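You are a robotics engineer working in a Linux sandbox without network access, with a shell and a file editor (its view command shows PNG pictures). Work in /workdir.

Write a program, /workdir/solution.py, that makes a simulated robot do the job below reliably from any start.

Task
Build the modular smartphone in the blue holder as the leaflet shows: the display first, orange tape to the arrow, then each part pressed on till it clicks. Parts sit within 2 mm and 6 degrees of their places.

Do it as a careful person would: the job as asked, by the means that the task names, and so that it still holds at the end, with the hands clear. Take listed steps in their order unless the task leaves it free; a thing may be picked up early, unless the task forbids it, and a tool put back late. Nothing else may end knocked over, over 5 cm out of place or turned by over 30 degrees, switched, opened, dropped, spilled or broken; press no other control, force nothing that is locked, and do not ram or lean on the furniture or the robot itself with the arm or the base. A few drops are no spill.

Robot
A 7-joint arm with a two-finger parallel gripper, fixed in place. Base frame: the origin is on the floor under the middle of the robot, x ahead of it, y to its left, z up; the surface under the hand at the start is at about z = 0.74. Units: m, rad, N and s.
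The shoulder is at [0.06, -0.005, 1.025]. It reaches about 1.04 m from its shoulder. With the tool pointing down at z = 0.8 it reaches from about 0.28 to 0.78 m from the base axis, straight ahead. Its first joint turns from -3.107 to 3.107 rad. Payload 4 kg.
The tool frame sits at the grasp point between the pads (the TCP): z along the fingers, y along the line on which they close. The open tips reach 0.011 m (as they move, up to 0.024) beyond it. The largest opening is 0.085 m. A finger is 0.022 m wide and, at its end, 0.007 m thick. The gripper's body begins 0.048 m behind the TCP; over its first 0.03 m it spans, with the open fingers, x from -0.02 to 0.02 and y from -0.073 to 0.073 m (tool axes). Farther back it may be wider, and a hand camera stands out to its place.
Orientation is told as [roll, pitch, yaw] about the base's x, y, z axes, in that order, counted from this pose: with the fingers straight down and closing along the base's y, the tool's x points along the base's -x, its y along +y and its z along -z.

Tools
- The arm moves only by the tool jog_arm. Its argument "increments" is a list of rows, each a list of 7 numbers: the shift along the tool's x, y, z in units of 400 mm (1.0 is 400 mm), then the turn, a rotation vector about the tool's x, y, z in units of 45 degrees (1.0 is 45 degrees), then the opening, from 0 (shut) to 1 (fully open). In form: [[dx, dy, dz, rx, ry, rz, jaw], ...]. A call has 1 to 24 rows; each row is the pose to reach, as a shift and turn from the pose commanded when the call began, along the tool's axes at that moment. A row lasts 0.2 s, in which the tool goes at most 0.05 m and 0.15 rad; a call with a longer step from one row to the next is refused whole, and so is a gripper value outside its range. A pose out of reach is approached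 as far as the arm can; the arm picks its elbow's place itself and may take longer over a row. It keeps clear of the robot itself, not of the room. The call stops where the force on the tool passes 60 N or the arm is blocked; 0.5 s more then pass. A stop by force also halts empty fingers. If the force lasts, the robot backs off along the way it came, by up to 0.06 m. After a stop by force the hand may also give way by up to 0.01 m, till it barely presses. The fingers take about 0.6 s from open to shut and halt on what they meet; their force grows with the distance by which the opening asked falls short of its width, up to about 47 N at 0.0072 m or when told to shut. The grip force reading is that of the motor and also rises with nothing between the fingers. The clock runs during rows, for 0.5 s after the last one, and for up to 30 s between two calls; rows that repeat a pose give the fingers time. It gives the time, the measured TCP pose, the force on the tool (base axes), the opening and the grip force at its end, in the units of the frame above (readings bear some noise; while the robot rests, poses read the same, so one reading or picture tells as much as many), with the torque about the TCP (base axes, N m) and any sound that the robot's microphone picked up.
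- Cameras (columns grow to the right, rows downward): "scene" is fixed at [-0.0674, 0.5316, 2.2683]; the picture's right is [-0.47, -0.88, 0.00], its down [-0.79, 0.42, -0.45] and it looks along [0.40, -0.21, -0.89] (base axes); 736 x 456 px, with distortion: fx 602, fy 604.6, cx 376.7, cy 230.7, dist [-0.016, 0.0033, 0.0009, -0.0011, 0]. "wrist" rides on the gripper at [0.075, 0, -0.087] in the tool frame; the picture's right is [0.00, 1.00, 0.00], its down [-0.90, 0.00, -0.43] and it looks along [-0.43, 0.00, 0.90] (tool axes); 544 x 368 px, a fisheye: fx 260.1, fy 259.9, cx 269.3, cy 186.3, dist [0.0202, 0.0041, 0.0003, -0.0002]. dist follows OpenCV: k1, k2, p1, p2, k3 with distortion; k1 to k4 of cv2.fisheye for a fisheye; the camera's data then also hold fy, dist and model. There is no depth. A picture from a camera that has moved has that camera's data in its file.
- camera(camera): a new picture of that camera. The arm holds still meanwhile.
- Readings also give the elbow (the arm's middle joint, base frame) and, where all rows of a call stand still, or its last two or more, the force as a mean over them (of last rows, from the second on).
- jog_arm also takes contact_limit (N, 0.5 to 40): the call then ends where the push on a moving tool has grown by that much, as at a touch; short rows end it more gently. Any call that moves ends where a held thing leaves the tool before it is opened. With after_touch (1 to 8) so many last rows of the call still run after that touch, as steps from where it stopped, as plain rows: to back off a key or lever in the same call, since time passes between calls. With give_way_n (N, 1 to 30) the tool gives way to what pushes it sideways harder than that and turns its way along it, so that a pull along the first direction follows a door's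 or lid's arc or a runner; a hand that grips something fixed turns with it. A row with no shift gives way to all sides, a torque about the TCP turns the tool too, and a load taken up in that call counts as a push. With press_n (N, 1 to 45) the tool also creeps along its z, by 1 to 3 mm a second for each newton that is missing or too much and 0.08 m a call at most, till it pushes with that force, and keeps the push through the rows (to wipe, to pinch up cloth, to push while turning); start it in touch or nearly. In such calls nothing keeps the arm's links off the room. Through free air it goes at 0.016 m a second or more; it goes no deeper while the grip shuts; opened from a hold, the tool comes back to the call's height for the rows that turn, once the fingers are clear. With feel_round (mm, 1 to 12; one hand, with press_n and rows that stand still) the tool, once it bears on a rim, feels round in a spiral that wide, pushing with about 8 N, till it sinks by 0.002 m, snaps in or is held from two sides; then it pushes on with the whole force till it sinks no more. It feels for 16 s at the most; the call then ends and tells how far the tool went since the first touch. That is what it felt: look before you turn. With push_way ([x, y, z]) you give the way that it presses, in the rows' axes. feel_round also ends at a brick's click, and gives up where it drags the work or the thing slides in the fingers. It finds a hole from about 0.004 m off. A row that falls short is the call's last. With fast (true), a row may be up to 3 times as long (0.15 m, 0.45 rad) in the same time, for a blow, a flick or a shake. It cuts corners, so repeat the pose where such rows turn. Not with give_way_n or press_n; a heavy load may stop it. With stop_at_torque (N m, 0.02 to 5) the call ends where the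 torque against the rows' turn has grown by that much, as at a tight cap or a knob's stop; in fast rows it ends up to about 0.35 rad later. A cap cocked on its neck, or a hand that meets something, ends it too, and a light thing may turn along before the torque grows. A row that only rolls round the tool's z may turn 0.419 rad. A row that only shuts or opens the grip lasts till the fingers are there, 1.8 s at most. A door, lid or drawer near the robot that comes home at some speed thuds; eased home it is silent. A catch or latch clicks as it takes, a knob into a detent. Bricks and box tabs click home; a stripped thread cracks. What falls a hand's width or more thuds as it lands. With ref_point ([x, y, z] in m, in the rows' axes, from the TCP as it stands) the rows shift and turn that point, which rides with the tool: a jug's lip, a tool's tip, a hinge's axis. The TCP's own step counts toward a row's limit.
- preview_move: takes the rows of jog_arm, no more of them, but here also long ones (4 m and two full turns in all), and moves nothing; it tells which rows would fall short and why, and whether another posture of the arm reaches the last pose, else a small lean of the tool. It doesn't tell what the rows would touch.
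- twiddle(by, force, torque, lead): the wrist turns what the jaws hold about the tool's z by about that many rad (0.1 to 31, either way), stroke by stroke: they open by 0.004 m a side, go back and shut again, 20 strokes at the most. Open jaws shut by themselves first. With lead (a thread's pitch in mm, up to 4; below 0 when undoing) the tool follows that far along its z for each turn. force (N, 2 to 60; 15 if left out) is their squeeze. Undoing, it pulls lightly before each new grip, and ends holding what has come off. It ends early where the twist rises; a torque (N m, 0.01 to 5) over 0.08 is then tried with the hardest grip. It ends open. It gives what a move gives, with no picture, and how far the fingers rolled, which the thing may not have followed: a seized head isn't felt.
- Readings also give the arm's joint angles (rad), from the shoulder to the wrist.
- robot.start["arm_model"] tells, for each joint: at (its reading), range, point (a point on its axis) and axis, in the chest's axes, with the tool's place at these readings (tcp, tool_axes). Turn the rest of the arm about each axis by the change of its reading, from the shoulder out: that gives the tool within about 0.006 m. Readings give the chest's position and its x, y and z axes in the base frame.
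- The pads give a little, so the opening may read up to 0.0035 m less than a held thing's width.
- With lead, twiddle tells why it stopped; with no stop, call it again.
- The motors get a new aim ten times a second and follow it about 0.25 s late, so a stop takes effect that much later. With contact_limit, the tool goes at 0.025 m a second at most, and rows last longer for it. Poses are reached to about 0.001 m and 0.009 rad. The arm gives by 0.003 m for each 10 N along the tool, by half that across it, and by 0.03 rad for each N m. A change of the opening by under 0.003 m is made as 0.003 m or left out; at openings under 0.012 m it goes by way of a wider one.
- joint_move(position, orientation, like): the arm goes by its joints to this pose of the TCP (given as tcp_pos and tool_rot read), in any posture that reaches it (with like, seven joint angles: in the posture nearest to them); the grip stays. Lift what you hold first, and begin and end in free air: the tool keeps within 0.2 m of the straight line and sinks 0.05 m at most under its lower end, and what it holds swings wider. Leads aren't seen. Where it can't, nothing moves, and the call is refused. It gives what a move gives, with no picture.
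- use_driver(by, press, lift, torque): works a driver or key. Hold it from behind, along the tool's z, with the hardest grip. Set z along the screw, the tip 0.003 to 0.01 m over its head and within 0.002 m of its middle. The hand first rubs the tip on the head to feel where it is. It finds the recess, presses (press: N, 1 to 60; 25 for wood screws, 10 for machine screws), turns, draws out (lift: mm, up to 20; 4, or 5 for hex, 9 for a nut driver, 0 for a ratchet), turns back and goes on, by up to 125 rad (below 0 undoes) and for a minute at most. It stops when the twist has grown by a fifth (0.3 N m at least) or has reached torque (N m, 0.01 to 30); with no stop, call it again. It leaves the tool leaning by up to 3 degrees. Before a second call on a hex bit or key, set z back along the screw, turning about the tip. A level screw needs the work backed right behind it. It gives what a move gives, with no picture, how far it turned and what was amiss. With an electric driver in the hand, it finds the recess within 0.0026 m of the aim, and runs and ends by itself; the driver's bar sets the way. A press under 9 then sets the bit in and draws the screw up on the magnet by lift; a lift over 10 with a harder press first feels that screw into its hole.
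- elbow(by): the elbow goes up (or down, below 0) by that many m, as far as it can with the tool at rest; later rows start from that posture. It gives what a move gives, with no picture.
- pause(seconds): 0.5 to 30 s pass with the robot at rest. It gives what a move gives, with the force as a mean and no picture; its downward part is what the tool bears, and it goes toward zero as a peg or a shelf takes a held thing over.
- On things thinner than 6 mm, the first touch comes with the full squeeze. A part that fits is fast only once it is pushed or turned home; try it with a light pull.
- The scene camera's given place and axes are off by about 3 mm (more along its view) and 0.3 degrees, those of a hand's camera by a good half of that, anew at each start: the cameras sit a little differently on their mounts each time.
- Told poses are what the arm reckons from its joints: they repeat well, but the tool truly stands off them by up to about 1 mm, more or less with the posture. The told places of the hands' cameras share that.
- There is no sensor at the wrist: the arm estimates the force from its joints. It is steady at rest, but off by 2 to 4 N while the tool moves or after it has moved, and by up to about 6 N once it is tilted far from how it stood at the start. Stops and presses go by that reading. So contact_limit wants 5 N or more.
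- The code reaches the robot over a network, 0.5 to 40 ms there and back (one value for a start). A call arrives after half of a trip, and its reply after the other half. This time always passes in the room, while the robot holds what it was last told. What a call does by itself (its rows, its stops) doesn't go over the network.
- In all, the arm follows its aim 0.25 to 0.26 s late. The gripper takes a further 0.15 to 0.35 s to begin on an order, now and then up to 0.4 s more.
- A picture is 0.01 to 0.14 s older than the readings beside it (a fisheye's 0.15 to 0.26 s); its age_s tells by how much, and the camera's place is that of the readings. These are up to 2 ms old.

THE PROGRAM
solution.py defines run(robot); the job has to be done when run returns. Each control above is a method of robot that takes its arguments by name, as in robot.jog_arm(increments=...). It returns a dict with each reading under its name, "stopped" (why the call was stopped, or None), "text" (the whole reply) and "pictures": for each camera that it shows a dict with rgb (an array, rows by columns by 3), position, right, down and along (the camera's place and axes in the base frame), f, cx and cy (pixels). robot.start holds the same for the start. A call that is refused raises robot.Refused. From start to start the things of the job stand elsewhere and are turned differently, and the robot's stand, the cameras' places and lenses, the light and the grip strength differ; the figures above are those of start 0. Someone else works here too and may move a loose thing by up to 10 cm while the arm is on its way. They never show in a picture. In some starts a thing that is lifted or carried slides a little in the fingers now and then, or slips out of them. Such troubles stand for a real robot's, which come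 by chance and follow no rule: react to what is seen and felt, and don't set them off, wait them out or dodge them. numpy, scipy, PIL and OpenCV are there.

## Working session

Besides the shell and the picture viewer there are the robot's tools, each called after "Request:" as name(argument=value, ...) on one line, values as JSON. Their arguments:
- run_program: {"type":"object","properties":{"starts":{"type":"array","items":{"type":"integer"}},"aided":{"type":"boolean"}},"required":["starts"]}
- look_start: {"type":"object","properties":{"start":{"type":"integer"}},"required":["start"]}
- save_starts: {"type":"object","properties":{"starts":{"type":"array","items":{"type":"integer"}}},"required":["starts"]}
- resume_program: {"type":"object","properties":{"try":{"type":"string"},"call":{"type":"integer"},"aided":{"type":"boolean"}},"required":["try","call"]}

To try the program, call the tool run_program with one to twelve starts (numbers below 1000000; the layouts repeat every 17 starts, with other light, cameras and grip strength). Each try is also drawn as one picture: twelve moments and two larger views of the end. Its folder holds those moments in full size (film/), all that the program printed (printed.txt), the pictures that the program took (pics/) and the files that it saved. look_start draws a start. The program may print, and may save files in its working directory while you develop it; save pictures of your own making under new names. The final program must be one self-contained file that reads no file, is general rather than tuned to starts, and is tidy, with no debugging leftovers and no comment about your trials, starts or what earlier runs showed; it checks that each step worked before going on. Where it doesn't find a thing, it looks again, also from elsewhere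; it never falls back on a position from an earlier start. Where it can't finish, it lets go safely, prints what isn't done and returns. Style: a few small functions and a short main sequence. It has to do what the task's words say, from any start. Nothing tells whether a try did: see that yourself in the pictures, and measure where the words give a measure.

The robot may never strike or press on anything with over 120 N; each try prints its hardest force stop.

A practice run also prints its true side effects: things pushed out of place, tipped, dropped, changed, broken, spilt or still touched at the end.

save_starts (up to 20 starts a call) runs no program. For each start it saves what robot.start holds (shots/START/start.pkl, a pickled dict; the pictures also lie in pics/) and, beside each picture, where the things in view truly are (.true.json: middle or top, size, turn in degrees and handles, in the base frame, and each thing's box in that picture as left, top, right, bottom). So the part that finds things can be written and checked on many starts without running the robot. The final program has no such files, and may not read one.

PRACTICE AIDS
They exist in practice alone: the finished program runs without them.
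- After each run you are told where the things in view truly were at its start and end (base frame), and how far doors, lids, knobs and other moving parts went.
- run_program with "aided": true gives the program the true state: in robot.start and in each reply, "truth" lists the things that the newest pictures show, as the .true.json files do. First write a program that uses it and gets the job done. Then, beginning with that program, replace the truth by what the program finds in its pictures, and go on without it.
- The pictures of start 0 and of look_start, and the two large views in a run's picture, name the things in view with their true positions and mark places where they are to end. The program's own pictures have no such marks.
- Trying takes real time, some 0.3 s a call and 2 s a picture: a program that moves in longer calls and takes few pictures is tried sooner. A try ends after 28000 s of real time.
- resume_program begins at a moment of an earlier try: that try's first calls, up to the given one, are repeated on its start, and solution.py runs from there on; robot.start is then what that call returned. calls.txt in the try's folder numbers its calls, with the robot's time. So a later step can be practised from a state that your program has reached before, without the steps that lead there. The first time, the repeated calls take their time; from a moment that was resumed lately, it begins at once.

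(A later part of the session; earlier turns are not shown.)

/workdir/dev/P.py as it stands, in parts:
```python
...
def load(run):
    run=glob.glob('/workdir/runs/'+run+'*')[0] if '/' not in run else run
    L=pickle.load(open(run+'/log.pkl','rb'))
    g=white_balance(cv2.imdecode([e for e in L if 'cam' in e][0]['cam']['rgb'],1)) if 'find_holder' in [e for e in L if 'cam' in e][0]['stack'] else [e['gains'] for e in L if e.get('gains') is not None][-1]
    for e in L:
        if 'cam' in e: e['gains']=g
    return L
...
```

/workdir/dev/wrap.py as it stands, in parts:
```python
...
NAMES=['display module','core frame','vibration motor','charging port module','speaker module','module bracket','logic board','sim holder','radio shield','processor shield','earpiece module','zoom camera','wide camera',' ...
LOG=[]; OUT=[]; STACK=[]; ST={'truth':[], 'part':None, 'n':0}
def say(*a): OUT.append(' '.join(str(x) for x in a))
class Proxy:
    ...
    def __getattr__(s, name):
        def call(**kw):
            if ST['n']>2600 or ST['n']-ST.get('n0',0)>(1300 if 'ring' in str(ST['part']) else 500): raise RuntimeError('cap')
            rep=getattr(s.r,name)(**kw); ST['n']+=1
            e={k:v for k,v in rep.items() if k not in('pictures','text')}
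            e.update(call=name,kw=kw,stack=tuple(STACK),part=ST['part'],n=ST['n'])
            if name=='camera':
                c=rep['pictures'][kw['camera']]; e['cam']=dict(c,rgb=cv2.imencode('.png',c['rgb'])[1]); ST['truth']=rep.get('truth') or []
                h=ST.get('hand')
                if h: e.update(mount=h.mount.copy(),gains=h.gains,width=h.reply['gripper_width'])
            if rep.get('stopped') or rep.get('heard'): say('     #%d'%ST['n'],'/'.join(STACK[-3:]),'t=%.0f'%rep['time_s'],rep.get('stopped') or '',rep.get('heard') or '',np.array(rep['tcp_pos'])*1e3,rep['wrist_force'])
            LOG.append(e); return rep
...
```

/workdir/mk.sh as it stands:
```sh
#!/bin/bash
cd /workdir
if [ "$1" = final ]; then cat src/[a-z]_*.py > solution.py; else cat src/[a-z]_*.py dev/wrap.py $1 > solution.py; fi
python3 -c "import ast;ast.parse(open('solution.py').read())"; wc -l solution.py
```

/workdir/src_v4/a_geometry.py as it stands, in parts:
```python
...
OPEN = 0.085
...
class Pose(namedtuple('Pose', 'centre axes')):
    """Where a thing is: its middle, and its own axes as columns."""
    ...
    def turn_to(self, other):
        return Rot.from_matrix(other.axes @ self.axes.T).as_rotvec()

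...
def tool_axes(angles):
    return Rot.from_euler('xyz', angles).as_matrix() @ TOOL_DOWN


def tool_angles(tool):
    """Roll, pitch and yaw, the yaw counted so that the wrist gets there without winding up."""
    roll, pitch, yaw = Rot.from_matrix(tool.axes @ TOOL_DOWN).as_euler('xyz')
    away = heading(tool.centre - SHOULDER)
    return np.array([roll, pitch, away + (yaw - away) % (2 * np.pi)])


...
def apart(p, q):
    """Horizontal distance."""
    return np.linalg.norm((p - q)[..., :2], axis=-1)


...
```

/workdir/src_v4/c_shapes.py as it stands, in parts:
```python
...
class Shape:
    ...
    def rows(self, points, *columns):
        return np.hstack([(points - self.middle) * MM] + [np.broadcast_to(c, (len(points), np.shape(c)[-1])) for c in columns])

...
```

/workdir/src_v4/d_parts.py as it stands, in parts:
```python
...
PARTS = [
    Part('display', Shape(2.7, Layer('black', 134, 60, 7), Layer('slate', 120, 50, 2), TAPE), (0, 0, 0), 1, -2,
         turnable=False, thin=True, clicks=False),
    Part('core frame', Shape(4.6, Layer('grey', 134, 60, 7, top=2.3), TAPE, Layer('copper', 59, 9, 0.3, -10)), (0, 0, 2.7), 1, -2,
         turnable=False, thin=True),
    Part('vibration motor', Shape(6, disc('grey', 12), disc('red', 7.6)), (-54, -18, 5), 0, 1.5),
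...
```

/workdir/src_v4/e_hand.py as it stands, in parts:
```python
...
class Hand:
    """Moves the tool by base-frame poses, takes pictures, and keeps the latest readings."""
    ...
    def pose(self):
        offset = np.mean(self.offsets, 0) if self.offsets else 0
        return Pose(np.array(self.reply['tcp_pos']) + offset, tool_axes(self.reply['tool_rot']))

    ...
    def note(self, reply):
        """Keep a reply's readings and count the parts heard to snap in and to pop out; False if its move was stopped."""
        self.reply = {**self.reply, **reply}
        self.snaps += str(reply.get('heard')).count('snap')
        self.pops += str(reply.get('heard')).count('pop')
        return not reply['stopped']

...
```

```bash
cd /workdir && cat src/b_pictures.py src/c_shapes.py
```

```text
# ---------------------------------------------------------------- pictures

# Each colour's RGB in plain light and under glare, when the mat is (144, 160, 143).
COLOURS = {
    'mat': ((144, 160, 143), (172, 190, 171)), 'table': ((175, 160, 127), (200, 184, 150)),
    'black': ((45, 44, 43), (90, 88, 85)), 'slate': ((70, 70, 73), (120, 122, 125)),
    'grey': ((190, 189, 186), (245, 243, 238)),
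    'orange': ((215, 118, 55), (245, 172, 118)), 'copper': ((200, 118, 55), (235, 212, 140)),
    'gold': ((215, 180, 90), (235, 228, 185)), 'red': ((178, 68, 62), (205, 115, 108)),
    'blue': ((62, 98, 160), (110, 170, 220)), 'purple': ((105, 72, 140), (140, 112, 172)),
    'green': ((50, 95, 62), (108, 138, 116)), 'teal': ((45, 138, 132), (100, 190, 186)),
}
COLOUR_NAMES = [*COLOURS, 'dark', 'light', 'glass', 'ground']
GROUND = COLOUR_NAMES.index('ground')
MAT_HUE, TABLE_HUE = np.array([-0.105, -0.115]), np.array([0.09, -0.23])


def colour_table():
    """For each colour name, how well each RGB value (at 6 bits a channel) agrees with it."""
    def lab(rgb):
        return cv2.cvtColor(np.float32(np.clip(rgb, 0, 255) / 255)[None], cv2.COLOR_RGB2Lab)[0] * [0.4, 1, 1]

    values = np.indices((64, 64, 64)).reshape(3, -1).T * 4 + 2
    gaps = []
    for plain, glaring in np.array(list(COLOURS.values())):
        looks = [np.linspace(0.5 * plain, plain, 8)] + [np.linspace(plain, glaring, 12) * k for k in (0.9, 1, 1.12)]
        gaps.append(cdist(lab(values), lab(np.vstack(looks)), 'sqeuclidean').min(1))
    table = np.exp((np.min(gaps, 0) - gaps) / 25 - np.array(gaps) / 1500)
    brightness = values @ [0.3, 0.6, 0.1]
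    darkness = np.clip((135 - brightness) / 40, 0, 1)
    return np.float32([*table, darkness, np.clip((brightness - 80) / 40, 0, 1), table[2:5].max(0), table[:2].max(0)])


AGREEMENT = colour_table()


def hues(rgb):
    logs = np.log(cv2.blur(np.float32(rgb), (5, 5)) + 1)
    return logs[..., [0, 2]] - logs[..., [1]]


def white_balance(rgb):
    """The channel gains that give both the mats and the table their known hues."""
    seen, casts = cKDTree(hues(rgb)[::3, ::3].reshape(-1, 2)), grid(*[np.arange(-0.35, 0.35, 0.01)] * 2)
    counts = [seen.query_ball_point(hue + casts, 0.025, return_length=True) + 1 for hue in (MAT_HUE, TABLE_HUE)]
    return np.exp(-np.insert(casts[np.prod(counts, 0).argmax()], 1, 0))


class Picture:
    """A picture of the hand camera, with the poses of camera and tool."""

    def __init__(self, data, mount, gains, opening):
        self.data = data
        self.told = Rot.from_matrix(np.array([data['right'], data['down'], data['along']]).T).as_matrix()
        axes = self.told @ CAMERA_AXES.T
        self.tool = Pose(data['position'] - axes @ CAMERA_AT, axes)
        self.set_mount(mount)
        rgb = data['rgb'] * gains
        rgb[data['rgb'].min(2) > 235] = 255
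        ground = np.linalg.norm(hues(rgb)[:, :, None] - [MAT_HUE, TABLE_HUE], axis=-1).min(-1) < 0.04
        self.rgb = np.float32(rgb * 160 / np.median(rgb[ground, 1] if ground.any() else 160))
        levels = np.clip(cv2.resize(self.rgb, None, fx=2, fy=2), 0, 255).astype(np.int32) // 4
        self.codes = levels @ np.int32([4096, 64, 1])
        self.clear = self.clear_view(opening)
        self.holder = np.zeros_like(self.clear)

    def set_mount(self, mount):
        self.eye = self.data['position'] + self.told @ mount[:3]
        self.axes = self.told @ Rot.from_rotvec(mount[3:]).as_matrix()

    def project(self, points):
        d, k = self.data, self.data['dist'].tolist()
        x, y, z = np.moveaxis((points - self.eye.astype(points.dtype)) @ self.axes.astype(points.dtype), -1, 0)
        r = np.hypot(x, y) + 1e-12
        t = np.arctan2(r, z)
        t2 = t * t
        s = t * (1 + t2 * (k[0] + t2 * (k[1] + t2 * (k[2] + t2 * k[3])))) / r
        return np.stack([d['cx'] + d['f'] * x * s, d['cy'] + d['fy'] * y * s], -1)

    def clear_view(self, opening):
        """Mask, at twice the picture's size, of what neither the gripper nor the lens rim hides."""
        mask = np.zeros(self.codes.shape, np.uint8)
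        cv2.circle(mask, (int(2 * self.data['cx']), int(2 * self.data['cy'])), int(2.06 * self.data['f']), 1, -1)
        inner, tip = opening / 2 - 0.5 * MM, tip_reach(opening) + MM
        boxes = [grid([-0.03, 0.03], [-0.07, 0.07], [-0.06, -0.045])]
        for side in (-1, 1):
            finger = grid([-0.012, 0.012], [side * inner, side * (inner + 0.009)], [-0.02, tip])
            knuckle = grid([-0.02, 0.02], [side * inner, side * (inner + 0.035)], [-0.05, tip - 0.035])
            boxes += [finger, knuckle]
        mask[[0, -1]] = mask[:, [0, -1]] = 0
        return mask.astype(bool) & ~np.any([self.cover(self.tool.place(corners)) for corners in boxes], 0)

    def cover(self, corners):
        """Mask of what a convex thing with these corners covers."""
        hull = cv2.convexHull(np.int32(2 * self.project(corners)))
        return cv2.fillConvexPoly(np.zeros(self.codes.shape, np.uint8), hull, 1).astype(bool)

    def cells(self, points):
        pixels = (2 * self.project(points) + 1).astype(np.int32)
        return pixels[..., 1].clip(0, len(self.codes) - 1), pixels[..., 0].clip(0, self.codes.shape[1] - 1)

    def shows(self, points, colours):
        """How well the picture agrees with these colours at these points, and which points are in clear view.
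        The holder and all on it count as ground."""
        cells = self.cells(points)
        return np.maximum(AGREEMENT[colours, self.codes[cells]], (colours == GROUND) & self.holder[cells]), self.clear[cells]

    def brightness(self, points):
        return self.codes[self.cells(points)] // 64 % 64 * 4 + 2

    def bare_table(self, points):
        rows, columns = self.cells(points)
        return (np.linalg.norm(hues(self.rgb)[rows // 2, columns // 2] - TABLE_HUE, axis=-1) < 0.07) & self.clear[rows, columns]

    def clutter(self, points):
        """How uneven the picture is at these points: 0 on bare ground, 1 on edges."""
        slopes = [np.linalg.norm(self.edge_probe(points, step) - self.edge_probe(points, -step), axis=-1) for step in np.eye(2) * 2]
        return np.where(self.clear[self.cells(points)], np.clip(np.hypot(*slopes) / 30 - 0.3, 0, 1), 0.2).mean()

    def edge_probe(self, points, step):
        return cv2.remap(self.rgb, np.float32(self.project(points) + step)[None], None, cv2.INTER_LINEAR)[0]

    def edges(self, points, tangents, reach):
        """The strongest near edge within reach (pixels) of each point: its pixel, its normal, and whether there is one."""
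        pixels = self.project(points)
        along = self.project(points + tangents * 1e-4) - pixels
        along /= np.linalg.norm(along, axis=1, keepdims=True) + 1e-12
        across = along[:, ::-1] * [1, -1]
        steps = np.arange(-reach - 1, reach + 1.01, 0.25)
        lines = pixels[:, None] + steps[:, None] * across[:, None]
        profile = np.mean([cv2.remap(self.rgb, np.float32(lines + side * along[:, None]), None, cv2.INTER_CUBIC)
                           for side in (-0.7, 0, 0.7)], 0)
        slope = np.linalg.norm(profile[:, 6:] - profile[:, :-6], axis=2)
        peaks = (slope[:, 1:-1] >= slope[:, :-2]) & (slope[:, 1:-1] >= slope[:, 2:])
        best = (slope[:, 1:-1] * peaks * np.exp(-(steps[4:-4] / reach) ** 2)).argmax(1) + 1
        before, peak, after = (slope[np.arange(len(best)), best + k] for k in (-1, 0, 1))
        shift = steps[best + 3] + 0.25 * np.clip(0.5 * (before - after) / np.minimum(before - 2 * peak + after, -1e-6), -1, 1)
        found = (peak >= np.maximum(before, after)) & (peak > 10) & self.clear[self.cells(points)]
        return pixels + across * shift[:, None], across, found


# ---------------------------------------------------------------- shapes, and finding them in pictures

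Layer = namedtuple('Layer', 'colour length width radius u v bottom top', defaults=(0, 0, None, None))
UPRIGHT = [np.eye(3)]
LYING = np.array([2 * MM, 2 * MM, 2 * MM, 0, 0, 0.1])
LEANING = np.array([2 * MM, 2 * MM, 2 * MM, 0.15, 0.15, 0.1])


def disc(colour, across, u=0, v=0, **heights):
    return Layer(colour, across, across, across / 2, u, v, **heights)


def outside(layer, points):
    """Signed distance from a layer's outline."""
    excess = np.abs(points[:, :2] - [layer.u, layer.v]) - [layer.length / 2, layer.width / 2] + layer.radius
    return np.linalg.norm(np.maximum(excess, 0), axis=1) + np.minimum(excess.max(1), 0) - layer.radius


def outline(layer, count):
    """Points evenly spread round a layer, with their outward normals."""
    angles = (np.arange(201) + 0.5) * np.pi / 100
    circle = np.c_[np.cos(angles), np.sin(angles)]
    core = np.array([layer.length, layer.width]) / 2 - layer.radius
    dense = np.sign(circle) * core + layer.radius * circle
    way = np.r_[0, np.cumsum(np.linalg.norm(np.diff(dense, axis=0), axis=1))]
    points = np.array([np.interp((np.arange(count) + 0.5) / count * way[-1], way, c) for c in dense.T]).T
    normals = points - points.clip(-core, core)
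    normals /= np.linalg.norm(normals, axis=1, keepdims=True)
    return np.c_[points + [layer.u, layer.v], np.zeros(count)], np.c_[normals, np.zeros(count)]


class Shape:
    """A body and the layers on its top (in mm), as sample points round its middle (in m).

    A sample is a row: a point, the normal of a face that must be in view, the normal of one that must not,
    then a tangent (edges) or the number of its layer (spots).
    """

    def __init__(self, height, body, *layers):
        self.size = np.array([body.length, body.width, height]) * MM
        self.round = body.radius * 2 == body.length
        self.middle = UP * height / 2
        self.pitch = np.clip(self.size[:2].min() / 6, 2 * MM, 6 * MM)
        body = body._replace(bottom=body.bottom or 0, top=body.top or height)
        self.layers = [body] + [layer._replace(top=layer.top or body.top) for layer in layers]
        self.colours = np.array([COLOUR_NAMES.index(layer.colour) for layer in self.layers])
        self.edges = np.vstack([self.rim(layer) for layer in self.layers] + [self.corners(body)])
        self.spots, self.shares = self.faces()
        self.around = self.surround(body)

    def rows(self, points, *columns):
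        return np.hstack([(points - self.middle) * MM] + [np.broadcast_to(c, (len(points), np.shape(c)[-1])) for c in columns])

    def rim(self, layer):
        """The edges round a layer's top and, if it is thick, round its underside."""
        points, normals = outline(layer, int(np.clip((layer.length + layer.width) * 0.8, 12, 72)))
        tangents, top = np.cross(UP, normals), points + UP * layer.top
        rows = [self.rows(top, UP, -UP, tangents)]
        if layer.bottom is not None:
            bottom = points + UP * layer.bottom
            rows += [self.rows(top, normals, UP, tangents),
                     self.rows(bottom, normals, -UP, tangents), self.rows(bottom, -UP, UP, tangents)]
        return np.vstack(rows)

    def corners(self, body):
        """The upright edges of a box, or those of a cylinder's silhouette."""
        step = np.pi / (16 if self.round else 4)
        angles, heights = grid(np.arange(step, 2 * np.pi, 2 * step), np.linspace(body.bottom, body.top, 7)[1::2]).T
        before, own, after = (about('z', angles + turn)[:, :, 0] for turn in (-step, 0, step))
        core = np.array([body.length / 2 - body.radius, body.width / 2 - body.radius, 0])
        points = np.sign(own) * core + own * body.radius + np.outer(heights, UP)
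        return np.vstack([self.rows(points, before, after if self.round else -before, UP), self.rows(points, after, before, UP)])

    def surround(self, body):
        """Points just outside the body's silhouette."""
        points, normals = outline(body, 32)
        rows = []
        for height, face in ((body.top, UP), (body.bottom, -UP)):
            beyond = points + UP * height + 1.8 * (normals + face)
            rows += [self.rows(beyond, face, normals, [0]), self.rows(beyond, normals, face, [0])]
        return np.vstack(rows)

    def faces(self):
        """Spots on the layers, the underside and the sides, and the share of the top that each layer takes."""
        body = self.layers[0]
        points = grid(np.linspace(-0.5, 0.5, 61) * body.length, np.linspace(-0.5, 0.5, 47) * body.width, [0])
        points = np.random.default_rng(0).permutation(points)
        gaps = np.array([outside(layer, points) for layer in self.layers])
        rows, shares = [], []
        for number, layer in enumerate(self.layers):
            margin = np.minimum(-gaps[number], gaps[number + 1:].min(0, initial=99))
            shares.append(np.mean(margin > 0))
            own = points[margin > min(margin.max() * 0.5, 1.5)][:12 if number else 30]
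            rows.append(self.rows(own + UP * layer.top, UP, -UP, [number]))
        sides, normals = outline(body, 40)
        rows += [self.rows(points[gaps[0] < -1.5][:30] + UP * body.bottom, -UP, UP, [0]),
                 self.rows(sides + UP * (body.bottom + body.top) / 2, normals, -normals, [0])]
        return np.vstack(rows), np.array(shares)

    @property
    def rests(self):
        """The ways in which it can lie on level ground: upright, upside down and, unless it is large, on a side."""
        sides = [about('x', np.pi / 2), about('y', np.pi / 2), about('x', -np.pi / 2), about('y', -np.pi / 2)]
        return [np.eye(3), about('x', np.pi)] + sides[:1 if self.round else 4 * (self.size[:2].min() < 0.02)]

    @property
    def leans(self):
        """The ways in which it can lean against something, half-way between two rests if it is small."""
        angles = [0.8, 2.35] if self.size[:2].min() < 0.02 else [0.2, np.pi - 0.2]
        return [about('x', angle) @ turn for angle in angles for turn in about('z', np.arange(1 if self.round else 4) * np.pi / 2)]

    def half_height(self, axes):
        return np.abs(axes[2]) @ self.size / 2


def in_view(samples, eyes):
    """Which samples count from these eye points (in the shape's own axes)."""
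    def facing(normals):
        return eyes @ normals.T > (samples[:, :3] * normals).sum(1)

    return facing(samples[:, 3:6]) & ~facing(samples[:, 6:9])


def likeness(shape, pictures, centres, axes):
    """From 0 to 1 for each pose (all with the same side up): its layers show their colours, with bare ground around."""
    spots = shape.spots[shape.spots[:, 3:6] @ axes[0, 2] > 0.6]
    layers = spots[:, 9].astype(int)
    numbers = np.unique(layers)
    scores = 0
    for picture in pictures:
        def shown(samples, colours):
            agree, clear = picture.shows(np.float32(samples[:, :3] @ axes.transpose(0, 2, 1) + centres[:, None]), colours)
            return agree * clear + 0.4 * ~clear

        agree = shown(spots, shape.colours[layers])
        agree = np.array([agree[:, layers == number].mean(1) for number in numbers])
        body, ground = shown(shape.around, np.array([shape.colours[0], GROUND])[:, None, None])
        due = in_view(shape.around, np.einsum('ni,nij->nj', picture.eye - centres, axes))
        around = ((0.5 * (1 - body) + 0.5 * ground) * due).sum(1) / due.sum(1)
        scores += np.average(agree, 0, shape.shares[numbers]) * (0.35 + 0.65 * agree.mean(0)) * around
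    return scores / len(pictures)


def search(shape, pictures, places, rests, freedom=LYING):
    """The likeliest poses of a shape that rests in one of these ways at one of these places, with their marks, best first."""
    pitch = shape.pitch
    seeds = []
    for rest in rests:
        centres = places + UP * shape.half_height(rest)
        probes = centres[:, None] + grid([-1, 0, 1], [-1, 0, 1], [0]) * pitch
        colours = np.unique(shape.colours[shape.colours < len(COLOURS)])[:, None, None]
        shown = [(agree.max(0) * clear).mean(1) for agree, clear in (picture.shows(probes, colours) for picture in pictures)]
        centres = centres[np.mean(shown, 0) > 0.3]
        yaws = [0] if shape.round and abs(rest[2, 2]) > 0.9 else np.arange(0, 2 * np.pi, 2 * pitch / shape.size.max())
        for turn in about('z', yaws) @ rest if len(centres) else []:
            scores = likeness(shape, pictures, centres, np.broadcast_to(turn, (len(centres), 3, 3)))
            seeds += [(scores[k], Pose(centres[k], turn)) for k in np.argsort(-scores)[:20 + 100 // len(yaws)] if scores[k] > 0.1]
    kept = []
    for _, pose in sorted(seeds, key=lambda seed: -seed[0]):
        rivals = [other for other in kept if apart(other.centre, pose.centre) < 3.5 * pitch]
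        if len(kept) < 6 + 4 * len(rests) and len(rivals) < 2 + 2 * len(rests) \
                and all(np.trace(other.axes.T @ pose.axes) < 2 for other in rivals):
            kept.append(pose)
    return ranked(shape, [climb(shape, pictures, pose) for pose in kept], pictures, freedom)


def ranked(shape, poses, pictures, freedom):
    """Fit and grade each of these poses; gives marks and poses, best first."""
    poses = [fit(shape, pose, pictures, freedom) for pose in poses]
    return sorted(((grade(shape, pose, pictures), pose) for pose in poses), key=lambda found: -found[0])


def polish(shape, pose, pictures, freedom):
    """Fit again from poses close by, and from its quarter turns, while that betters the mark; gives mark and pose."""
    mark = 0
    sizes = np.r_[[1.3 * MM] * 3, [3 * MM / shape.size.max()] * 3]
    for _ in range(4):
        steps = [k * step for step in np.diag(sizes)[freedom > 0] for k in (1, -1, 3, -3)[:2 if mark > 0.6 or not mark else 4]]
        poses = [Pose(pose.centre, pose.axes @ turn) for turn in about('z', np.arange(4) * np.pi / 2)]
        poses += [pose.moved(step[:3], step[3:]) for step in steps]
        before, (mark, pose) = mark, ranked(shape, poses, pictures, freedom)[0]
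        if mark < before + 0.01:
            break
    return mark, pose


def climb(shape, pictures, pose):
    """Shift a pose, also along the first picture's line of sight, and turn it on the level till it is likeliest."""
    ray = (pose.centre - pictures[0].eye) / (pose.centre - pictures[0].eye)[2]
    scan = grid([0], [0], sorted(np.arange(-14, 24, 2) * MM, key=abs), [0])
    nudges = grid([0, -1, 1], [0, -1, 1], [0], [0, -1, 1]) * shape.pitch
    for steps in [nudges * 0.5, scan, nudges * 0.4, nudges * 0.25, scan, nudges * 0.2, nudges * 0.1, nudges * 0.05]:
        centres = pose.centre + steps[:, :3] * [1, 1, 0] + steps[:, 2:3] * ray
        axes = about('z', steps[:, 3] * 2 / shape.size.max()) @ pose.axes
        above = centres[:, 2] - shape.half_height(pose.axes) > TABLE - 3 * MM
        best = (likeness(shape, pictures, centres, axes) * above - np.abs(steps[:, 2])).argmax()
        pose = Pose(centres[best], axes[best])
    return pose


def grade(shape, pose, pictures):
    """How well a pose explains the pictures' colours and edges, from 0 to 1."""
    due = sum(in_view(shape.edges, (picture.eye - pose.centre) @ pose.axes).sum() for picture in pictures)
    on_edge = np.exp(-edge_misfit(shape, pose, pictures, 1.5)(pose) ** 2).sum() / due
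    return likeness(shape, pictures, pose.centre[None], pose.axes[None])[0] ** 0.7 * on_edge


def edge_misfit(shape, pose, pictures, reach):
    """Find the shape's edges near a pose; gives a function that tells how far they are from any pose's (pixels)."""
    matches = []
    for picture in pictures:
        edges = shape.edges[in_view(shape.edges, (picture.eye - pose.centre) @ pose.axes)]
        pixels, across, found = picture.edges(pose.place(edges[:, :3]), edges[:, 9:] @ pose.axes.T, reach)
        matches.append((picture, edges[found, :3], pixels[found], across[found]))
    return lambda other: np.concatenate([((picture.project(other.place(points)) - pixels) * across).sum(1)
                                         for picture, points, pixels, across in matches])


def fit(shape, pose, pictures, freedom):
    """Fit a pose to the edges in the pictures; freedom is how far it may shift and turn, along and about x, y, z."""
    start, change = pose, np.zeros(6)

    def changed(x):
        return start.moved(*(x * freedom).reshape(2, 3))

    for reach in (3, 2, 1.5, 1.5):
        misfit = edge_misfit(shape, changed(change), pictures, reach)
        errors = misfit(changed(change))
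        slopes = np.array([misfit(changed(change + step)) - errors for step in np.eye(6) * 0.01]).T / 0.01
        step = np.zeros(6)
        for _ in range(6):
            weighted = slopes.T / (1 + ((errors + slopes @ step) / 0.4) ** 2)
            step = -np.linalg.solve(weighted @ slopes + 0.1 * np.eye(6), weighted @ errors + 0.1 * change)
        change += step
    return changed(change)
```

```bash
cd /workdir && cat > dev/drop.py <<'EOF'
# drop harness: large parts only, each let fall once on its way
SMALL=('vibration motor','charging port','speaker','SIM holder','radio shield','processor shield','earpiece','zoom camera','wide camera','first lens ring','second lens ring')
if not globals().get('ALLPARTS'):
    NAMES=[n for n,p in zip(NAMES,PARTS) if p.name not in SMALL]; PARTS[:]=[p for p in PARTS if p.name not in SMALL]
DROPPED=set(); _go=Hand.go
def _dropgo(s,goal,step=0.04,**o):
    if 'carry' in STACK and step==0.02 and ST['part'] not in DROPPED and apart(goal.centre,s.pose.centre)>0.05:
        DROPPED.add(ST['part'])
        rng=np.random.default_rng(int(abs(s.pose.centre.sum())*1e7)%100000)
        now=s.pose; shift=goal.centre-now.centre; start=tool_angles(now); swing=tool_angles(goal)-start
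        count=int(max(np.linalg.norm(shift)/step,np.abs(swing).sum()/0.14))+1
        k=int(rng.integers(1,min(count,22)+1)); rows=[]
        for i in range(1,k+3):
            f=min(i/count,1); t=now.turn_to(Pose(None,tool_axes(start+swing*f)))
            rows.append([*(shift*f@now.axes/0.4),*(t@now.axes/(np.pi/4)),min(1,(s.opening+(i>k-1)*0.016)/OPEN)])
        s.opening=rows[-1][-1]*OPEN
        s.note(s.robot.jog_arm(increments=np.array(rows).tolist())); s.reply['stopped']='the held thing left the tool'
        say('   DROP at %d/%d'%(k,count))
        return False
    return _go(s,goal,step,**o)
Hand.go=_dropgo
EOF
sed -i "s/(1300 if 'ring' in str(ST\['part'\]) else 500)/(1300 if 'ring' in str(ST['part']) else CAP)/; s/^LOG=\[\]; OUT/CAP=500\nLOG=[]; OUT/" dev/wrap.py && echo "CAP=330" >> dev/drop.py && ./mk.sh dev/drop.py; python - <<'EOF'
import pickle,numpy as np
L=pickle.load(open('/workdir/runs/050_start61/log.pkl','rb'))
for e in L[-6:]: print(e['n'],[(t['centre'],t['yaw'],t['tilt']) for t in e.get('truth') or [] if t['name']=='lens ring'])
EOF
```

```text
1371 solution.py
1048 [([0.702, 0.09, 0.776], -82.0, 1), ([0.686, 0.089, 0.777], 87.0, 2)]
1049 [([0.702, 0.09, 0.776], -82.0, 1), ([0.686, 0.089, 0.776], 96.0, 5)]
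1050 [([0.702, 0.09, 0.776], -82.0, 0), ([0.686, 0.089, 0.777], 94.0, 6)]
1051 [([0.702, 0.09, 0.776], -83.0, 0), ([0.686, 0.089, 0.777], 93.0, 6)]
1052 [([0.702, 0.09, 0.776], -83.0, 0), ([0.686, 0.089, 0.777], 93.0, 6)]
1053 [([0.702, 0.09, 0.776], -83.0, 0), ([0.686, 0.089, 0.777], 93.0, 6)]
```

Request:
run_program(starts=[71,72,73,74,75,76,77,78], aided=true)

```text
start 71: the program ran to its end; ended at 1812 s after 1234 calls; force stops 1, the hardest at 60 N; side effects: none; picture: runs/051_start71/film.png
truly, at the start (base frame, m): display module middle [0.475, 0.335, 0.753], turned -87.0 degrees; core frame middle [0.569, 0.34, 0.754], turned -87.0 degrees; speaker module middle [0.48, -0.057, 0.755], turned -89.0 degrees; charging port module middle [0.48, -0.109, 0.755], turned -89.0 degrees; vibration motor middle [0.481, -0.161, 0.755], turned -89.0 degrees; module bracket middle [0.657, -0.21, 0.754], turned -89.0 degrees; logic board middle [0.481, 0.221, 0.753], turned -87.0 degrees; processor shield middle [0.482, -0.213, 0.754], turned -89.0 degrees; radio shield middle [0.535, -0.056, 0.754], turned -89.0 degrees; sim holder middle [0.535, -0.108, 0.754], turned -89.0 degrees; wide camera middle [0.536, -0.16, 0.754], turned -89.0 degrees; zoom camera middle [0.537, -0.212, 0.754], turned -89.0 degrees; earpiece module middle [0.59, -0.055, 0.754], turned -89.0 degrees; slim battery middle [0.576, 0.226, 0.755], turned -87.0 degrees; charging coil middle [0.671, 0.232, 0.754], turned -87.0 degrees; teal back shell middle [0.664, 0.346, 0.755], turned -87.0 degrees
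truly, at the end (base frame, m): display module middle [0.585, 0.095, 0.757], turned -90.0 degrees; core frame middle [0.585, 0.095, 0.761], turned -90.0 degrees; speaker module middle [0.48, -0.057, 0.755], turned -89.0 degrees; charging port module middle [0.48, -0.109, 0.755], turned -89.0 degrees; vibration motor middle [0.481, -0.161, 0.755], turned -89.0 degrees; module bracket middle [0.584, 0.147, 0.764], turned -97.0 degrees; logic board middle [0.585, 0.053, 0.763], turned -90.0 degrees; processor shield middle [0.482, -0.213, 0.754], turned -89.0 degrees; radio shield middle [0.535, -0.056, 0.754], turned -89.0 degrees; sim holder middle [0.535, -0.108, 0.754], turned -89.0 degrees; wide camera middle [0.536, -0.16, 0.754], turned -89.0 degrees; zoom camera middle [0.537, -0.212, 0.754], turned -89.0 degrees; earpiece module middle [0.59, -0.055, 0.754], turned -89.0 degrees; slim battery middle [0.585, 0.105, 0.764], turned -90.0 degrees; charging coil middle [0.585, 0.108, 0.766], turned -90.0 degrees; teal back shell middle [0.617, 0.138, 0.762], turned -82.0 degrees
EXC ^^^^
  File "solution.py", line 1280, in call
    if ST['n']>2600 or ST['n']-ST.get('n0',0)>(1300 if 'ring' in str(ST['part']) else CAP): raise RuntimeError('cap')
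                                                                                            ^^^^^^^^^^^^^^^^^^^^^^^^^
RuntimeError: cap

calls 1234 snaps 5 pops 0 last back shell real 1949 cpu 406

start 72: the program ran to its end; ended at 1070 s after 649 calls; force stops 0; side effects: none; picture: runs/051_start72/film.png
truly, at the start (base frame, m): display module middle [0.508, 0.395, 0.753], turned -92.0 degrees; core frame middle [0.603, 0.392, 0.754], turned -92.0 degrees; speaker module middle [0.542, -0.007, 0.755], turned -88.0 degrees; charging port module middle [0.543, -0.059, 0.755], turned -88.0 degrees; vibration motor middle [0.544, -0.111, 0.755], turned -88.0 degrees; module bracket middle [0.721, -0.158, 0.754], turned -88.0 degrees; logic board middle [0.505, 0.281, 0.753], turned -92.0 degrees; processor shield middle [0.546, -0.163, 0.754], turned -88.0 degrees; zoom camera middle [0.601, -0.161, 0.754], turned -88.0 degrees; earpiece module middle [0.652, -0.004, 0.754], turned -88.0 degrees; slim battery middle [0.6, 0.278, 0.755], turned -92.0 degrees; charging coil middle [0.695, 0.275, 0.754], turned -92.0 degrees; teal back shell middle [0.698, 0.389, 0.755], turned -92.0 degrees; camera bezel middle [0.719, -0.08, 0.754], turned -88.0 degrees; lens ring middle [0.476, -0.191, 0.742], turned -1.0 degrees; lens ring middle [0.522, -0.18, 0.747], turned -153.0 degrees
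truly, at the end (base frame, m): display module middle [0.617, 0.151, 0.762], turned -91.0 degrees; core frame middle [0.624, 0.143, 0.764], turned -84.0 degrees; speaker module middle [0.542, -0.007, 0.755], turned -88.0 degrees; charging port module middle [0.543, -0.059, 0.755], turned -88.0 degrees; module bracket middle [0.637, 0.197, 0.764], turned -86.0 degrees; logic board middle [0.505, 0.281, 0.753], turned -92.0 degrees; radio shield middle [0.597, -0.005, 0.754], turned -88.0 degrees; earpiece module middle [0.652, -0.004, 0.754], turned -88.0 degrees; slim battery middle [0.596, 0.28, 0.755], turned -92.0 degrees; charging coil middle [0.695, 0.275, 0.754], turned -92.0 degrees; teal back shell middle [0.698, 0.389, 0.755], turned -92.0 degrees; housing parts board middle [0.602, 0.352, 0.749], turned -92.0 degrees; module parts board middle [0.639, -0.082, 0.748], turned -88.0 degrees; phone leaflet middle [0.886, 0.185, 0.873], turned -92.0 degrees; teal thumb cap middle [0.64, 0.545, 0.751], turned -90.0 degrees; pink game button middle [0.585, 0.545, 0.753], turned -90.0 degrees
EXC ^^^^
  File "solution.py", line 1280, in call
    if ST['n']>2600 or ST['n']-ST.get('n0',0)>(1300 if 'ring' in str(ST['part']) else CAP): raise RuntimeError('cap')
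                                                                                            ^^^^^^^^^^^^^^^^^^^^^^^^^
RuntimeError: cap

calls 649 snaps 1 pops 1 last module bracket real 1456 cpu 373

start 73: the program ran to its end; ended at 779 s after 409 calls; force stops 0; side effects: none; picture: runs/051_start73/film.png
truly, at the start (base frame, m): display module middle [0.512, 0.296, 0.753], turned -92.0 degrees; core frame middle [0.607, 0.293, 0.754], turned -92.0 degrees; speaker module middle [0.47, -0.115, 0.755], turned -82.0 degrees; charging port module middle [0.478, -0.166, 0.755], turned -82.0 degrees; vibration motor middle [0.485, -0.218, 0.755], turned -82.0 degrees; module bracket middle [0.666, -0.245, 0.754], turned -82.0 degrees; logic board middle [0.509, 0.182, 0.753], turned -92.0 degrees; processor shield middle [0.492, -0.269, 0.754], turned -82.0 degrees; radio shield middle [0.525, -0.107, 0.754], turned -82.0 degrees; sim holder middle [0.532, -0.159, 0.754], turned -82.0 degrees; wide camera middle [0.54, -0.21, 0.754], turned -82.0 degrees; zoom camera middle [0.547, -0.262, 0.754], turned -82.0 degrees; earpiece module middle [0.579, -0.099, 0.754], turned -82.0 degrees; slim battery middle [0.604, 0.18, 0.755], turned -92.0 degrees; charging coil middle [0.699, 0.177, 0.754], turned -92.0 degrees; teal back shell middle [0.702, 0.291, 0.755], turned -92.0 degrees
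truly, at the end (base frame, m): display module middle [0.556, 0.17, 0.753], turned -92.0 degrees; core frame middle [0.607, 0.293, 0.754], turned -92.0 degrees; speaker module middle [0.47, -0.115, 0.755], turned -82.0 degrees; charging port module middle [0.478, -0.166, 0.755], turned -82.0 degrees; vibration motor middle [0.485, -0.218, 0.755], turned -82.0 degrees; module bracket middle [0.666, -0.245, 0.754], turned -82.0 degrees; logic board middle [0.509, 0.182, 0.753], turned -92.0 degrees; processor shield middle [0.492, -0.269, 0.754], turned -82.0 degrees; sim holder middle [0.532, -0.159, 0.754], turned -82.0 degrees; wide camera middle [0.54, -0.21, 0.754], turned -82.0 degrees; zoom camera middle [0.547, -0.262, 0.754], turned -82.0 degrees; earpiece module middle [0.579, -0.099, 0.754], turned -82.0 degrees; slim battery middle [0.603, 0.18, 0.755], turned -92.0 degrees; charging coil middle [0.699, 0.177, 0.754], turned -92.0 degrees; teal back shell middle [0.702, 0.291, 0.755], turned -92.0 degrees; camera bezel middle [0.655, -0.168, 0.754], turned -82.0 degrees
EXC ^^^^
  File "solution.py", line 1280, in call
    if ST['n']>2600 or ST['n']-ST.get('n0',0)>(1300 if 'ring' in str(ST['part']) else CAP): raise RuntimeError('cap')
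                                                                                            ^^^^^^^^^^^^^^^^^^^^^^^^^
RuntimeError: cap

calls 409 snaps 0 pops 0 last display real 1177 cpu 327

start 74: the program ran to its end; ended at 746 s after 480 calls; force stops 0; side effects: mp frame is still touched; mp coil is still touched; picture: runs/051_start74/film.png
truly, at the start (base frame, m): display module middle [0.534, 0.496, 0.753], turned -91.0 degrees; core frame middle [0.629, 0.494, 0.754], turned -91.0 degrees; speaker module middle [0.542, 0.113, 0.755], turned -89.0 degrees; charging port module middle [0.543, 0.061, 0.755], turned -89.0 degrees; vibration motor middle [0.543, 0.009, 0.755], turned -89.0 degrees; module bracket middle [0.719, -0.041, 0.754], turned -89.0 degrees; logic board middle [0.532, 0.382, 0.753], turned -91.0 degrees; processor shield middle [0.544, -0.043, 0.754], turned -89.0 degrees; sim holder middle [0.598, 0.061, 0.754], turned -89.0 degrees; wide camera middle [0.598, 0.009, 0.754], turned -89.0 degrees; zoom camera middle [0.599, -0.043, 0.754], turned -89.0 degrees; slim battery middle [0.627, 0.38, 0.755], turned -91.0 degrees; charging coil middle [0.722, 0.378, 0.754], turned -91.0 degrees; teal back shell middle [0.724, 0.492, 0.755], turned -91.0 degrees; camera bezel middle [0.718, 0.037, 0.754], turned -89.0 degrees; lens ring middle [0.513, 0.167, 0.742], turned -95.0 degrees
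truly, at the end (base frame, m): display module middle [0.685, 0.245, 0.757], turned -90.0 degrees; core frame middle [0.682, 0.387, 0.755], turned -94.0 degrees; speaker module middle [0.542, 0.113, 0.755], turned -89.0 degrees; charging port module middle [0.543, 0.061, 0.755], turned -89.0 degrees; logic board middle [0.536, 0.383, 0.753], turned -91.0 degrees; charging coil middle [0.731, 0.38, 0.757], turned -90.0 degrees; teal back shell middle [0.727, 0.503, 0.756], turned -76.0 degrees; camera bezel middle [0.718, 0.037, 0.754], turned -89.0 degrees; housing parts board middle [0.633, 0.455, 0.749], turned -91.0 degrees; teal thumb cap middle [0.69, 0.645, 0.751], turned -90.0 degrees; pink game button middle [0.635, 0.645, 0.753], turned -90.0 degrees; phone leaflet middle [0.908, 0.236, 0.873], turned -95.0 degrees; direction pad middle [0.58, 0.645, 0.753], turned -90.0 degrees; purple game button middle [0.635, 0.694, 0.753], turned -90.0 degrees; orange stick module middle [0.58, 0.694, 0.754], turned -90.0 degrees; button parts board middle [0.66, 0.718, 0.742], turned -90.0 degrees
EXC ^^^^
  File "solution.py", line 1280, in call
    if ST['n']>2600 or ST['n']-ST.get('n0',0)>(1300 if 'ring' in str(ST['part']) else CAP): raise RuntimeError('cap')
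                                                                                            ^^^^^^^^^^^^^^^^^^^^^^^^^
RuntimeError: cap

calls 480 snaps 0 pops 0 last core frame real 946 cpu 178

start 75: the program ran to its end; ended at 1303 s after 891 calls; force stops 0; side effects: none; picture: runs/051_start75/film.png
truly, at the start (base frame, m): display module middle [0.478, 0.381, 0.753], turned -88.0 degrees; core frame middle [0.573, 0.385, 0.754], turned -88.0 degrees; speaker module middle [0.487, -0.005, 0.755], turned -90.0 degrees; charging port module middle [0.487, -0.057, 0.755], turned -90.0 degrees; vibration motor middle [0.487, -0.109, 0.755], turned -90.0 degrees; module bracket middle [0.662, -0.161, 0.754], turned -90.0 degrees; logic board middle [0.483, 0.267, 0.753], turned -88.0 degrees; processor shield middle [0.487, -0.161, 0.754], turned -90.0 degrees; radio shield middle [0.542, -0.005, 0.754], turned -90.0 degrees; sim holder middle [0.542, -0.057, 0.754], turned -90.0 degrees; wide camera middle [0.542, -0.109, 0.754], turned -90.0 degrees; zoom camera middle [0.542, -0.161, 0.754], turned -90.0 degrees; earpiece module middle [0.597, -0.005, 0.754], turned -90.0 degrees; slim battery middle [0.578, 0.271, 0.755], turned -88.0 degrees; charging coil middle [0.673, 0.275, 0.754], turned -88.0 degrees; teal back shell middle [0.668, 0.389, 0.755], turned -88.0 degrees
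truly, at the end (base frame, m): display module middle [0.571, 0.147, 0.761], turned -101.0 degrees; core frame middle [0.571, 0.147, 0.765], turned -101.0 degrees; speaker module middle [0.486, -0.005, 0.755], turned -89.0 degrees; charging port module middle [0.487, -0.057, 0.755], turned -89.0 degrees; vibration motor middle [0.488, -0.109, 0.755], turned -89.0 degrees; module bracket middle [0.582, 0.199, 0.77], turned -102.0 degrees; logic board middle [0.563, 0.105, 0.767], turned -101.0 degrees; processor shield middle [0.488, -0.161, 0.754], turned -89.0 degrees; radio shield middle [0.541, -0.004, 0.754], turned -89.0 degrees; sim holder middle [0.542, -0.056, 0.754], turned -89.0 degrees; wide camera middle [0.543, -0.108, 0.754], turned -89.0 degrees; zoom camera middle [0.543, -0.16, 0.754], turned -89.0 degrees; earpiece module middle [0.596, -0.004, 0.754], turned -89.0 degrees; slim battery middle [0.588, 0.228, 0.766], turned -85.0 degrees; charging coil middle [0.673, 0.275, 0.754], turned -88.0 degrees; teal back shell middle [0.668, 0.388, 0.755], turned -88.0 degrees
EXC ^^^^
  File "solution.py", line 1280, in call
    if ST['n']>2600 or ST['n']-ST.get('n0',0)>(1300 if 'ring' in str(ST['part']) else CAP): raise RuntimeError('cap')
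                                                                                            ^^^^^^^^^^^^^^^^^^^^^^^^^
RuntimeError: cap

calls 891 snaps 3 pops 0 last battery real 1550 cpu 349

start 76: the program ran to its end; ended at 1426 s after 1064 calls; force stops 0; side effects: none; picture: runs/051_start76/film.png
truly, at the start (base frame, m): display module middle [0.485, 0.348, 0.753], turned -92.0 degrees; core frame middle [0.58, 0.345, 0.754], turned -92.0 degrees; speaker module middle [0.453, -0.067, 0.755], turned -80.0 degrees; charging port module middle [0.462, -0.118, 0.755], turned -80.0 degrees; vibration motor middle [0.471, -0.17, 0.755], turned -80.0 degrees; module bracket middle [0.652, -0.19, 0.754], turned -80.0 degrees; logic board middle [0.482, 0.234, 0.753], turned -92.0 degrees; processor shield middle [0.48, -0.221, 0.754], turned -80.0 degrees; radio shield middle [0.507, -0.058, 0.754], turned -80.0 degrees; sim holder middle [0.516, -0.109, 0.754], turned -80.0 degrees; wide camera middle [0.525, -0.16, 0.754], turned -80.0 degrees; zoom camera middle [0.534, -0.211, 0.754], turned -80.0 degrees; earpiece module middle [0.561, -0.048, 0.754], turned -80.0 degrees; slim battery middle [0.577, 0.231, 0.755], turned -92.0 degrees; charging coil middle [0.672, 0.229, 0.754], turned -92.0 degrees; teal back shell middle [0.675, 0.343, 0.755], turned -92.0 degrees
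truly, at the end (base frame, m): display module middle [0.585, 0.095, 0.757], turned -90.0 degrees; core frame middle [0.585, 0.095, 0.761], turned -90.0 degrees; speaker module middle [0.453, -0.067, 0.755], turned -80.0 degrees; charging port module middle [0.462, -0.118, 0.755], turned -80.0 degrees; vibration motor middle [0.471, -0.17, 0.755], turned -80.0 degrees; module bracket middle [0.585, 0.149, 0.766], turned -90.0 degrees; logic board middle [0.585, 0.052, 0.763], turned -90.0 degrees; processor shield middle [0.48, -0.221, 0.754], turned -80.0 degrees; radio shield middle [0.507, -0.058, 0.754], turned -80.0 degrees; sim holder middle [0.516, -0.109, 0.754], turned -80.0 degrees; wide camera middle [0.525, -0.16, 0.754], turned -80.0 degrees; zoom camera middle [0.534, -0.211, 0.754], turned -80.0 degrees; earpiece module middle [0.561, -0.048, 0.754], turned -80.0 degrees; slim battery middle [0.585, 0.105, 0.764], turned -90.0 degrees; charging coil middle [0.641, 0.214, 0.753], turned -87.0 degrees; teal back shell middle [0.676, 0.337, 0.755], turned -93.0 degrees
EXC ^^^^
  File "solution.py", line 1280, in call
    if ST['n']>2600 or ST['n']-ST.get('n0',0)>(1300 if 'ring' in str(ST['part']) else CAP): raise RuntimeError('cap')
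                                                                                            ^^^^^^^^^^^^^^^^^^^^^^^^^
RuntimeError: cap

calls 1064 snaps 4 pops 0 last charging coil real 1567 cpu 276

start 77: the program ran to its end; ended at 921 s after 500 calls; force stops 0; side effects: none; picture: runs/051_start77/film.png
truly, at the start (base frame, m): display module middle [0.535, 0.336, 0.753], turned -91.0 degrees; core frame middle [0.63, 0.335, 0.754], turned -91.0 degrees; speaker module middle [0.54, -0.041, 0.755], turned -83.0 degrees; charging port module middle [0.546, -0.093, 0.755], turned -83.0 degrees; vibration motor middle [0.552, -0.145, 0.755], turned -83.0 degrees; module bracket middle [0.732, -0.175, 0.754], turned -83.0 degrees; logic board middle [0.533, 0.222, 0.753], turned -91.0 degrees; processor shield middle [0.559, -0.196, 0.754], turned -83.0 degrees; radio shield middle [0.594, -0.035, 0.754], turned -83.0 degrees; sim holder middle [0.601, -0.086, 0.754], turned -83.0 degrees; wide camera middle [0.607, -0.138, 0.754], turned -83.0 degrees; zoom camera middle [0.613, -0.189, 0.754], turned -83.0 degrees; earpiece module middle [0.649, -0.028, 0.754], turned -83.0 degrees; slim battery middle [0.628, 0.221, 0.755], turned -91.0 degrees; charging coil middle [0.723, 0.219, 0.754], turned -91.0 degrees; teal back shell middle [0.725, 0.333, 0.755], turned -91.0 degrees
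truly, at the end (base frame, m): display module middle [0.685, 0.095, 0.757], turned -90.0 degrees; core frame middle [0.682, 0.237, 0.754], turned -88.0 degrees; speaker module middle [0.54, -0.041, 0.755], turned -83.0 degrees; charging port module middle [0.546, -0.093, 0.755], turned -83.0 degrees; vibration motor middle [0.552, -0.145, 0.755], turned -83.0 degrees; module bracket middle [0.732, -0.175, 0.754], turned -83.0 degrees; logic board middle [0.537, 0.223, 0.753], turned -91.0 degrees; processor shield middle [0.559, -0.196, 0.754], turned -83.0 degrees; radio shield middle [0.594, -0.035, 0.754], turned -83.0 degrees; sim holder middle [0.601, -0.086, 0.754], turned -83.0 degrees; wide camera middle [0.607, -0.138, 0.754], turned -83.0 degrees; zoom camera middle [0.613, -0.189, 0.754], turned -83.0 degrees; earpiece module middle [0.649, -0.028, 0.754], turned -83.0 degrees; slim battery middle [0.666, 0.224, 0.752], turned -88.0 degrees; charging coil middle [0.733, 0.225, 0.754], turned -87.0 degrees; teal back shell middle [0.727, 0.343, 0.755], turned -79.0 degrees
EXC ^^^^
  File "solution.py", line 1280, in call
    if ST['n']>2600 or ST['n']-ST.get('n0',0)>(1300 if 'ring' in str(ST['part']) else CAP): raise RuntimeError('cap')
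                                                                                            ^^^^^^^^^^^^^^^^^^^^^^^^^
RuntimeError: cap

calls 500 snaps 0 pops 0 last core frame real 1350 cpu 358

start 78: the program ran to its end; ended at 784 s after 413 calls; force stops 0; side effects: none; picture: runs/051_start78/film.png
truly, at the start (base frame, m): display module middle [0.565, 0.397, 0.753], turned -90.0 degrees; core frame middle [0.66, 0.397, 0.754], turned -90.0 degrees; speaker module middle [0.539, 0.031, 0.755], turned -90.0 degrees; charging port module middle [0.54, -0.021, 0.755], turned -90.0 degrees; vibration motor middle [0.54, -0.073, 0.755], turned -90.0 degrees; module bracket middle [0.716, -0.123, 0.754], turned -90.0 degrees; logic board middle [0.565, 0.283, 0.753], turned -90.0 degrees; processor shield middle [0.541, -0.125, 0.754], turned -90.0 degrees; sim holder middle [0.595, -0.02, 0.754], turned -90.0 degrees; wide camera middle [0.595, -0.072, 0.754], turned -90.0 degrees; zoom camera middle [0.596, -0.124, 0.754], turned -90.0 degrees; earpiece module middle [0.649, 0.032, 0.754], turned -90.0 degrees; slim battery middle [0.66, 0.283, 0.755], turned -90.0 degrees; charging coil middle [0.755, 0.283, 0.754], turned -90.0 degrees; teal back shell middle [0.755, 0.397, 0.755], turned -90.0 degrees; camera bezel middle [0.715, -0.045, 0.754], turned -90.0 degrees
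truly, at the end (base frame, m): display module middle [0.603, 0.203, 0.748], turned -85.0 degrees; core frame middle [0.66, 0.397, 0.754], turned -90.0 degrees; vibration motor middle [0.54, -0.073, 0.755], turned -90.0 degrees; module bracket middle [0.716, -0.123, 0.754], turned -90.0 degrees; logic board middle [0.564, 0.282, 0.753], turned -92.0 degrees; processor shield middle [0.541, -0.125, 0.754], turned -90.0 degrees; radio shield middle [0.594, 0.032, 0.754], turned -90.0 degrees; sim holder middle [0.595, -0.02, 0.754], turned -90.0 degrees; wide camera middle [0.595, -0.072, 0.754], turned -90.0 degrees; zoom camera middle [0.596, -0.124, 0.754], turned -90.0 degrees; earpiece module middle [0.649, 0.032, 0.754], turned -90.0 degrees; slim battery middle [0.66, 0.283, 0.755], turned -90.0 degrees; charging coil middle [0.755, 0.283, 0.754], turned -90.0 degrees; teal back shell middle [0.755, 0.397, 0.755], turned -90.0 degrees; camera bezel middle [0.715, -0.045, 0.754], turned -90.0 degrees; lens ring middle [0.768, 0.1, 0.742], turned -49.0 degrees
EXC ^^^^
  File "solution.py", line 1280, in call
    if ST['n']>2600 or ST['n']-ST.get('n0',0)>(1300 if 'ring' in str(ST['part']) else CAP): raise RuntimeError('cap')
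                                                                                            ^^^^^^^^^^^^^^^^^^^^^^^^^
RuntimeError: cap

calls 413 snaps 0 pops 0 last display real 1079 cpu 277
```

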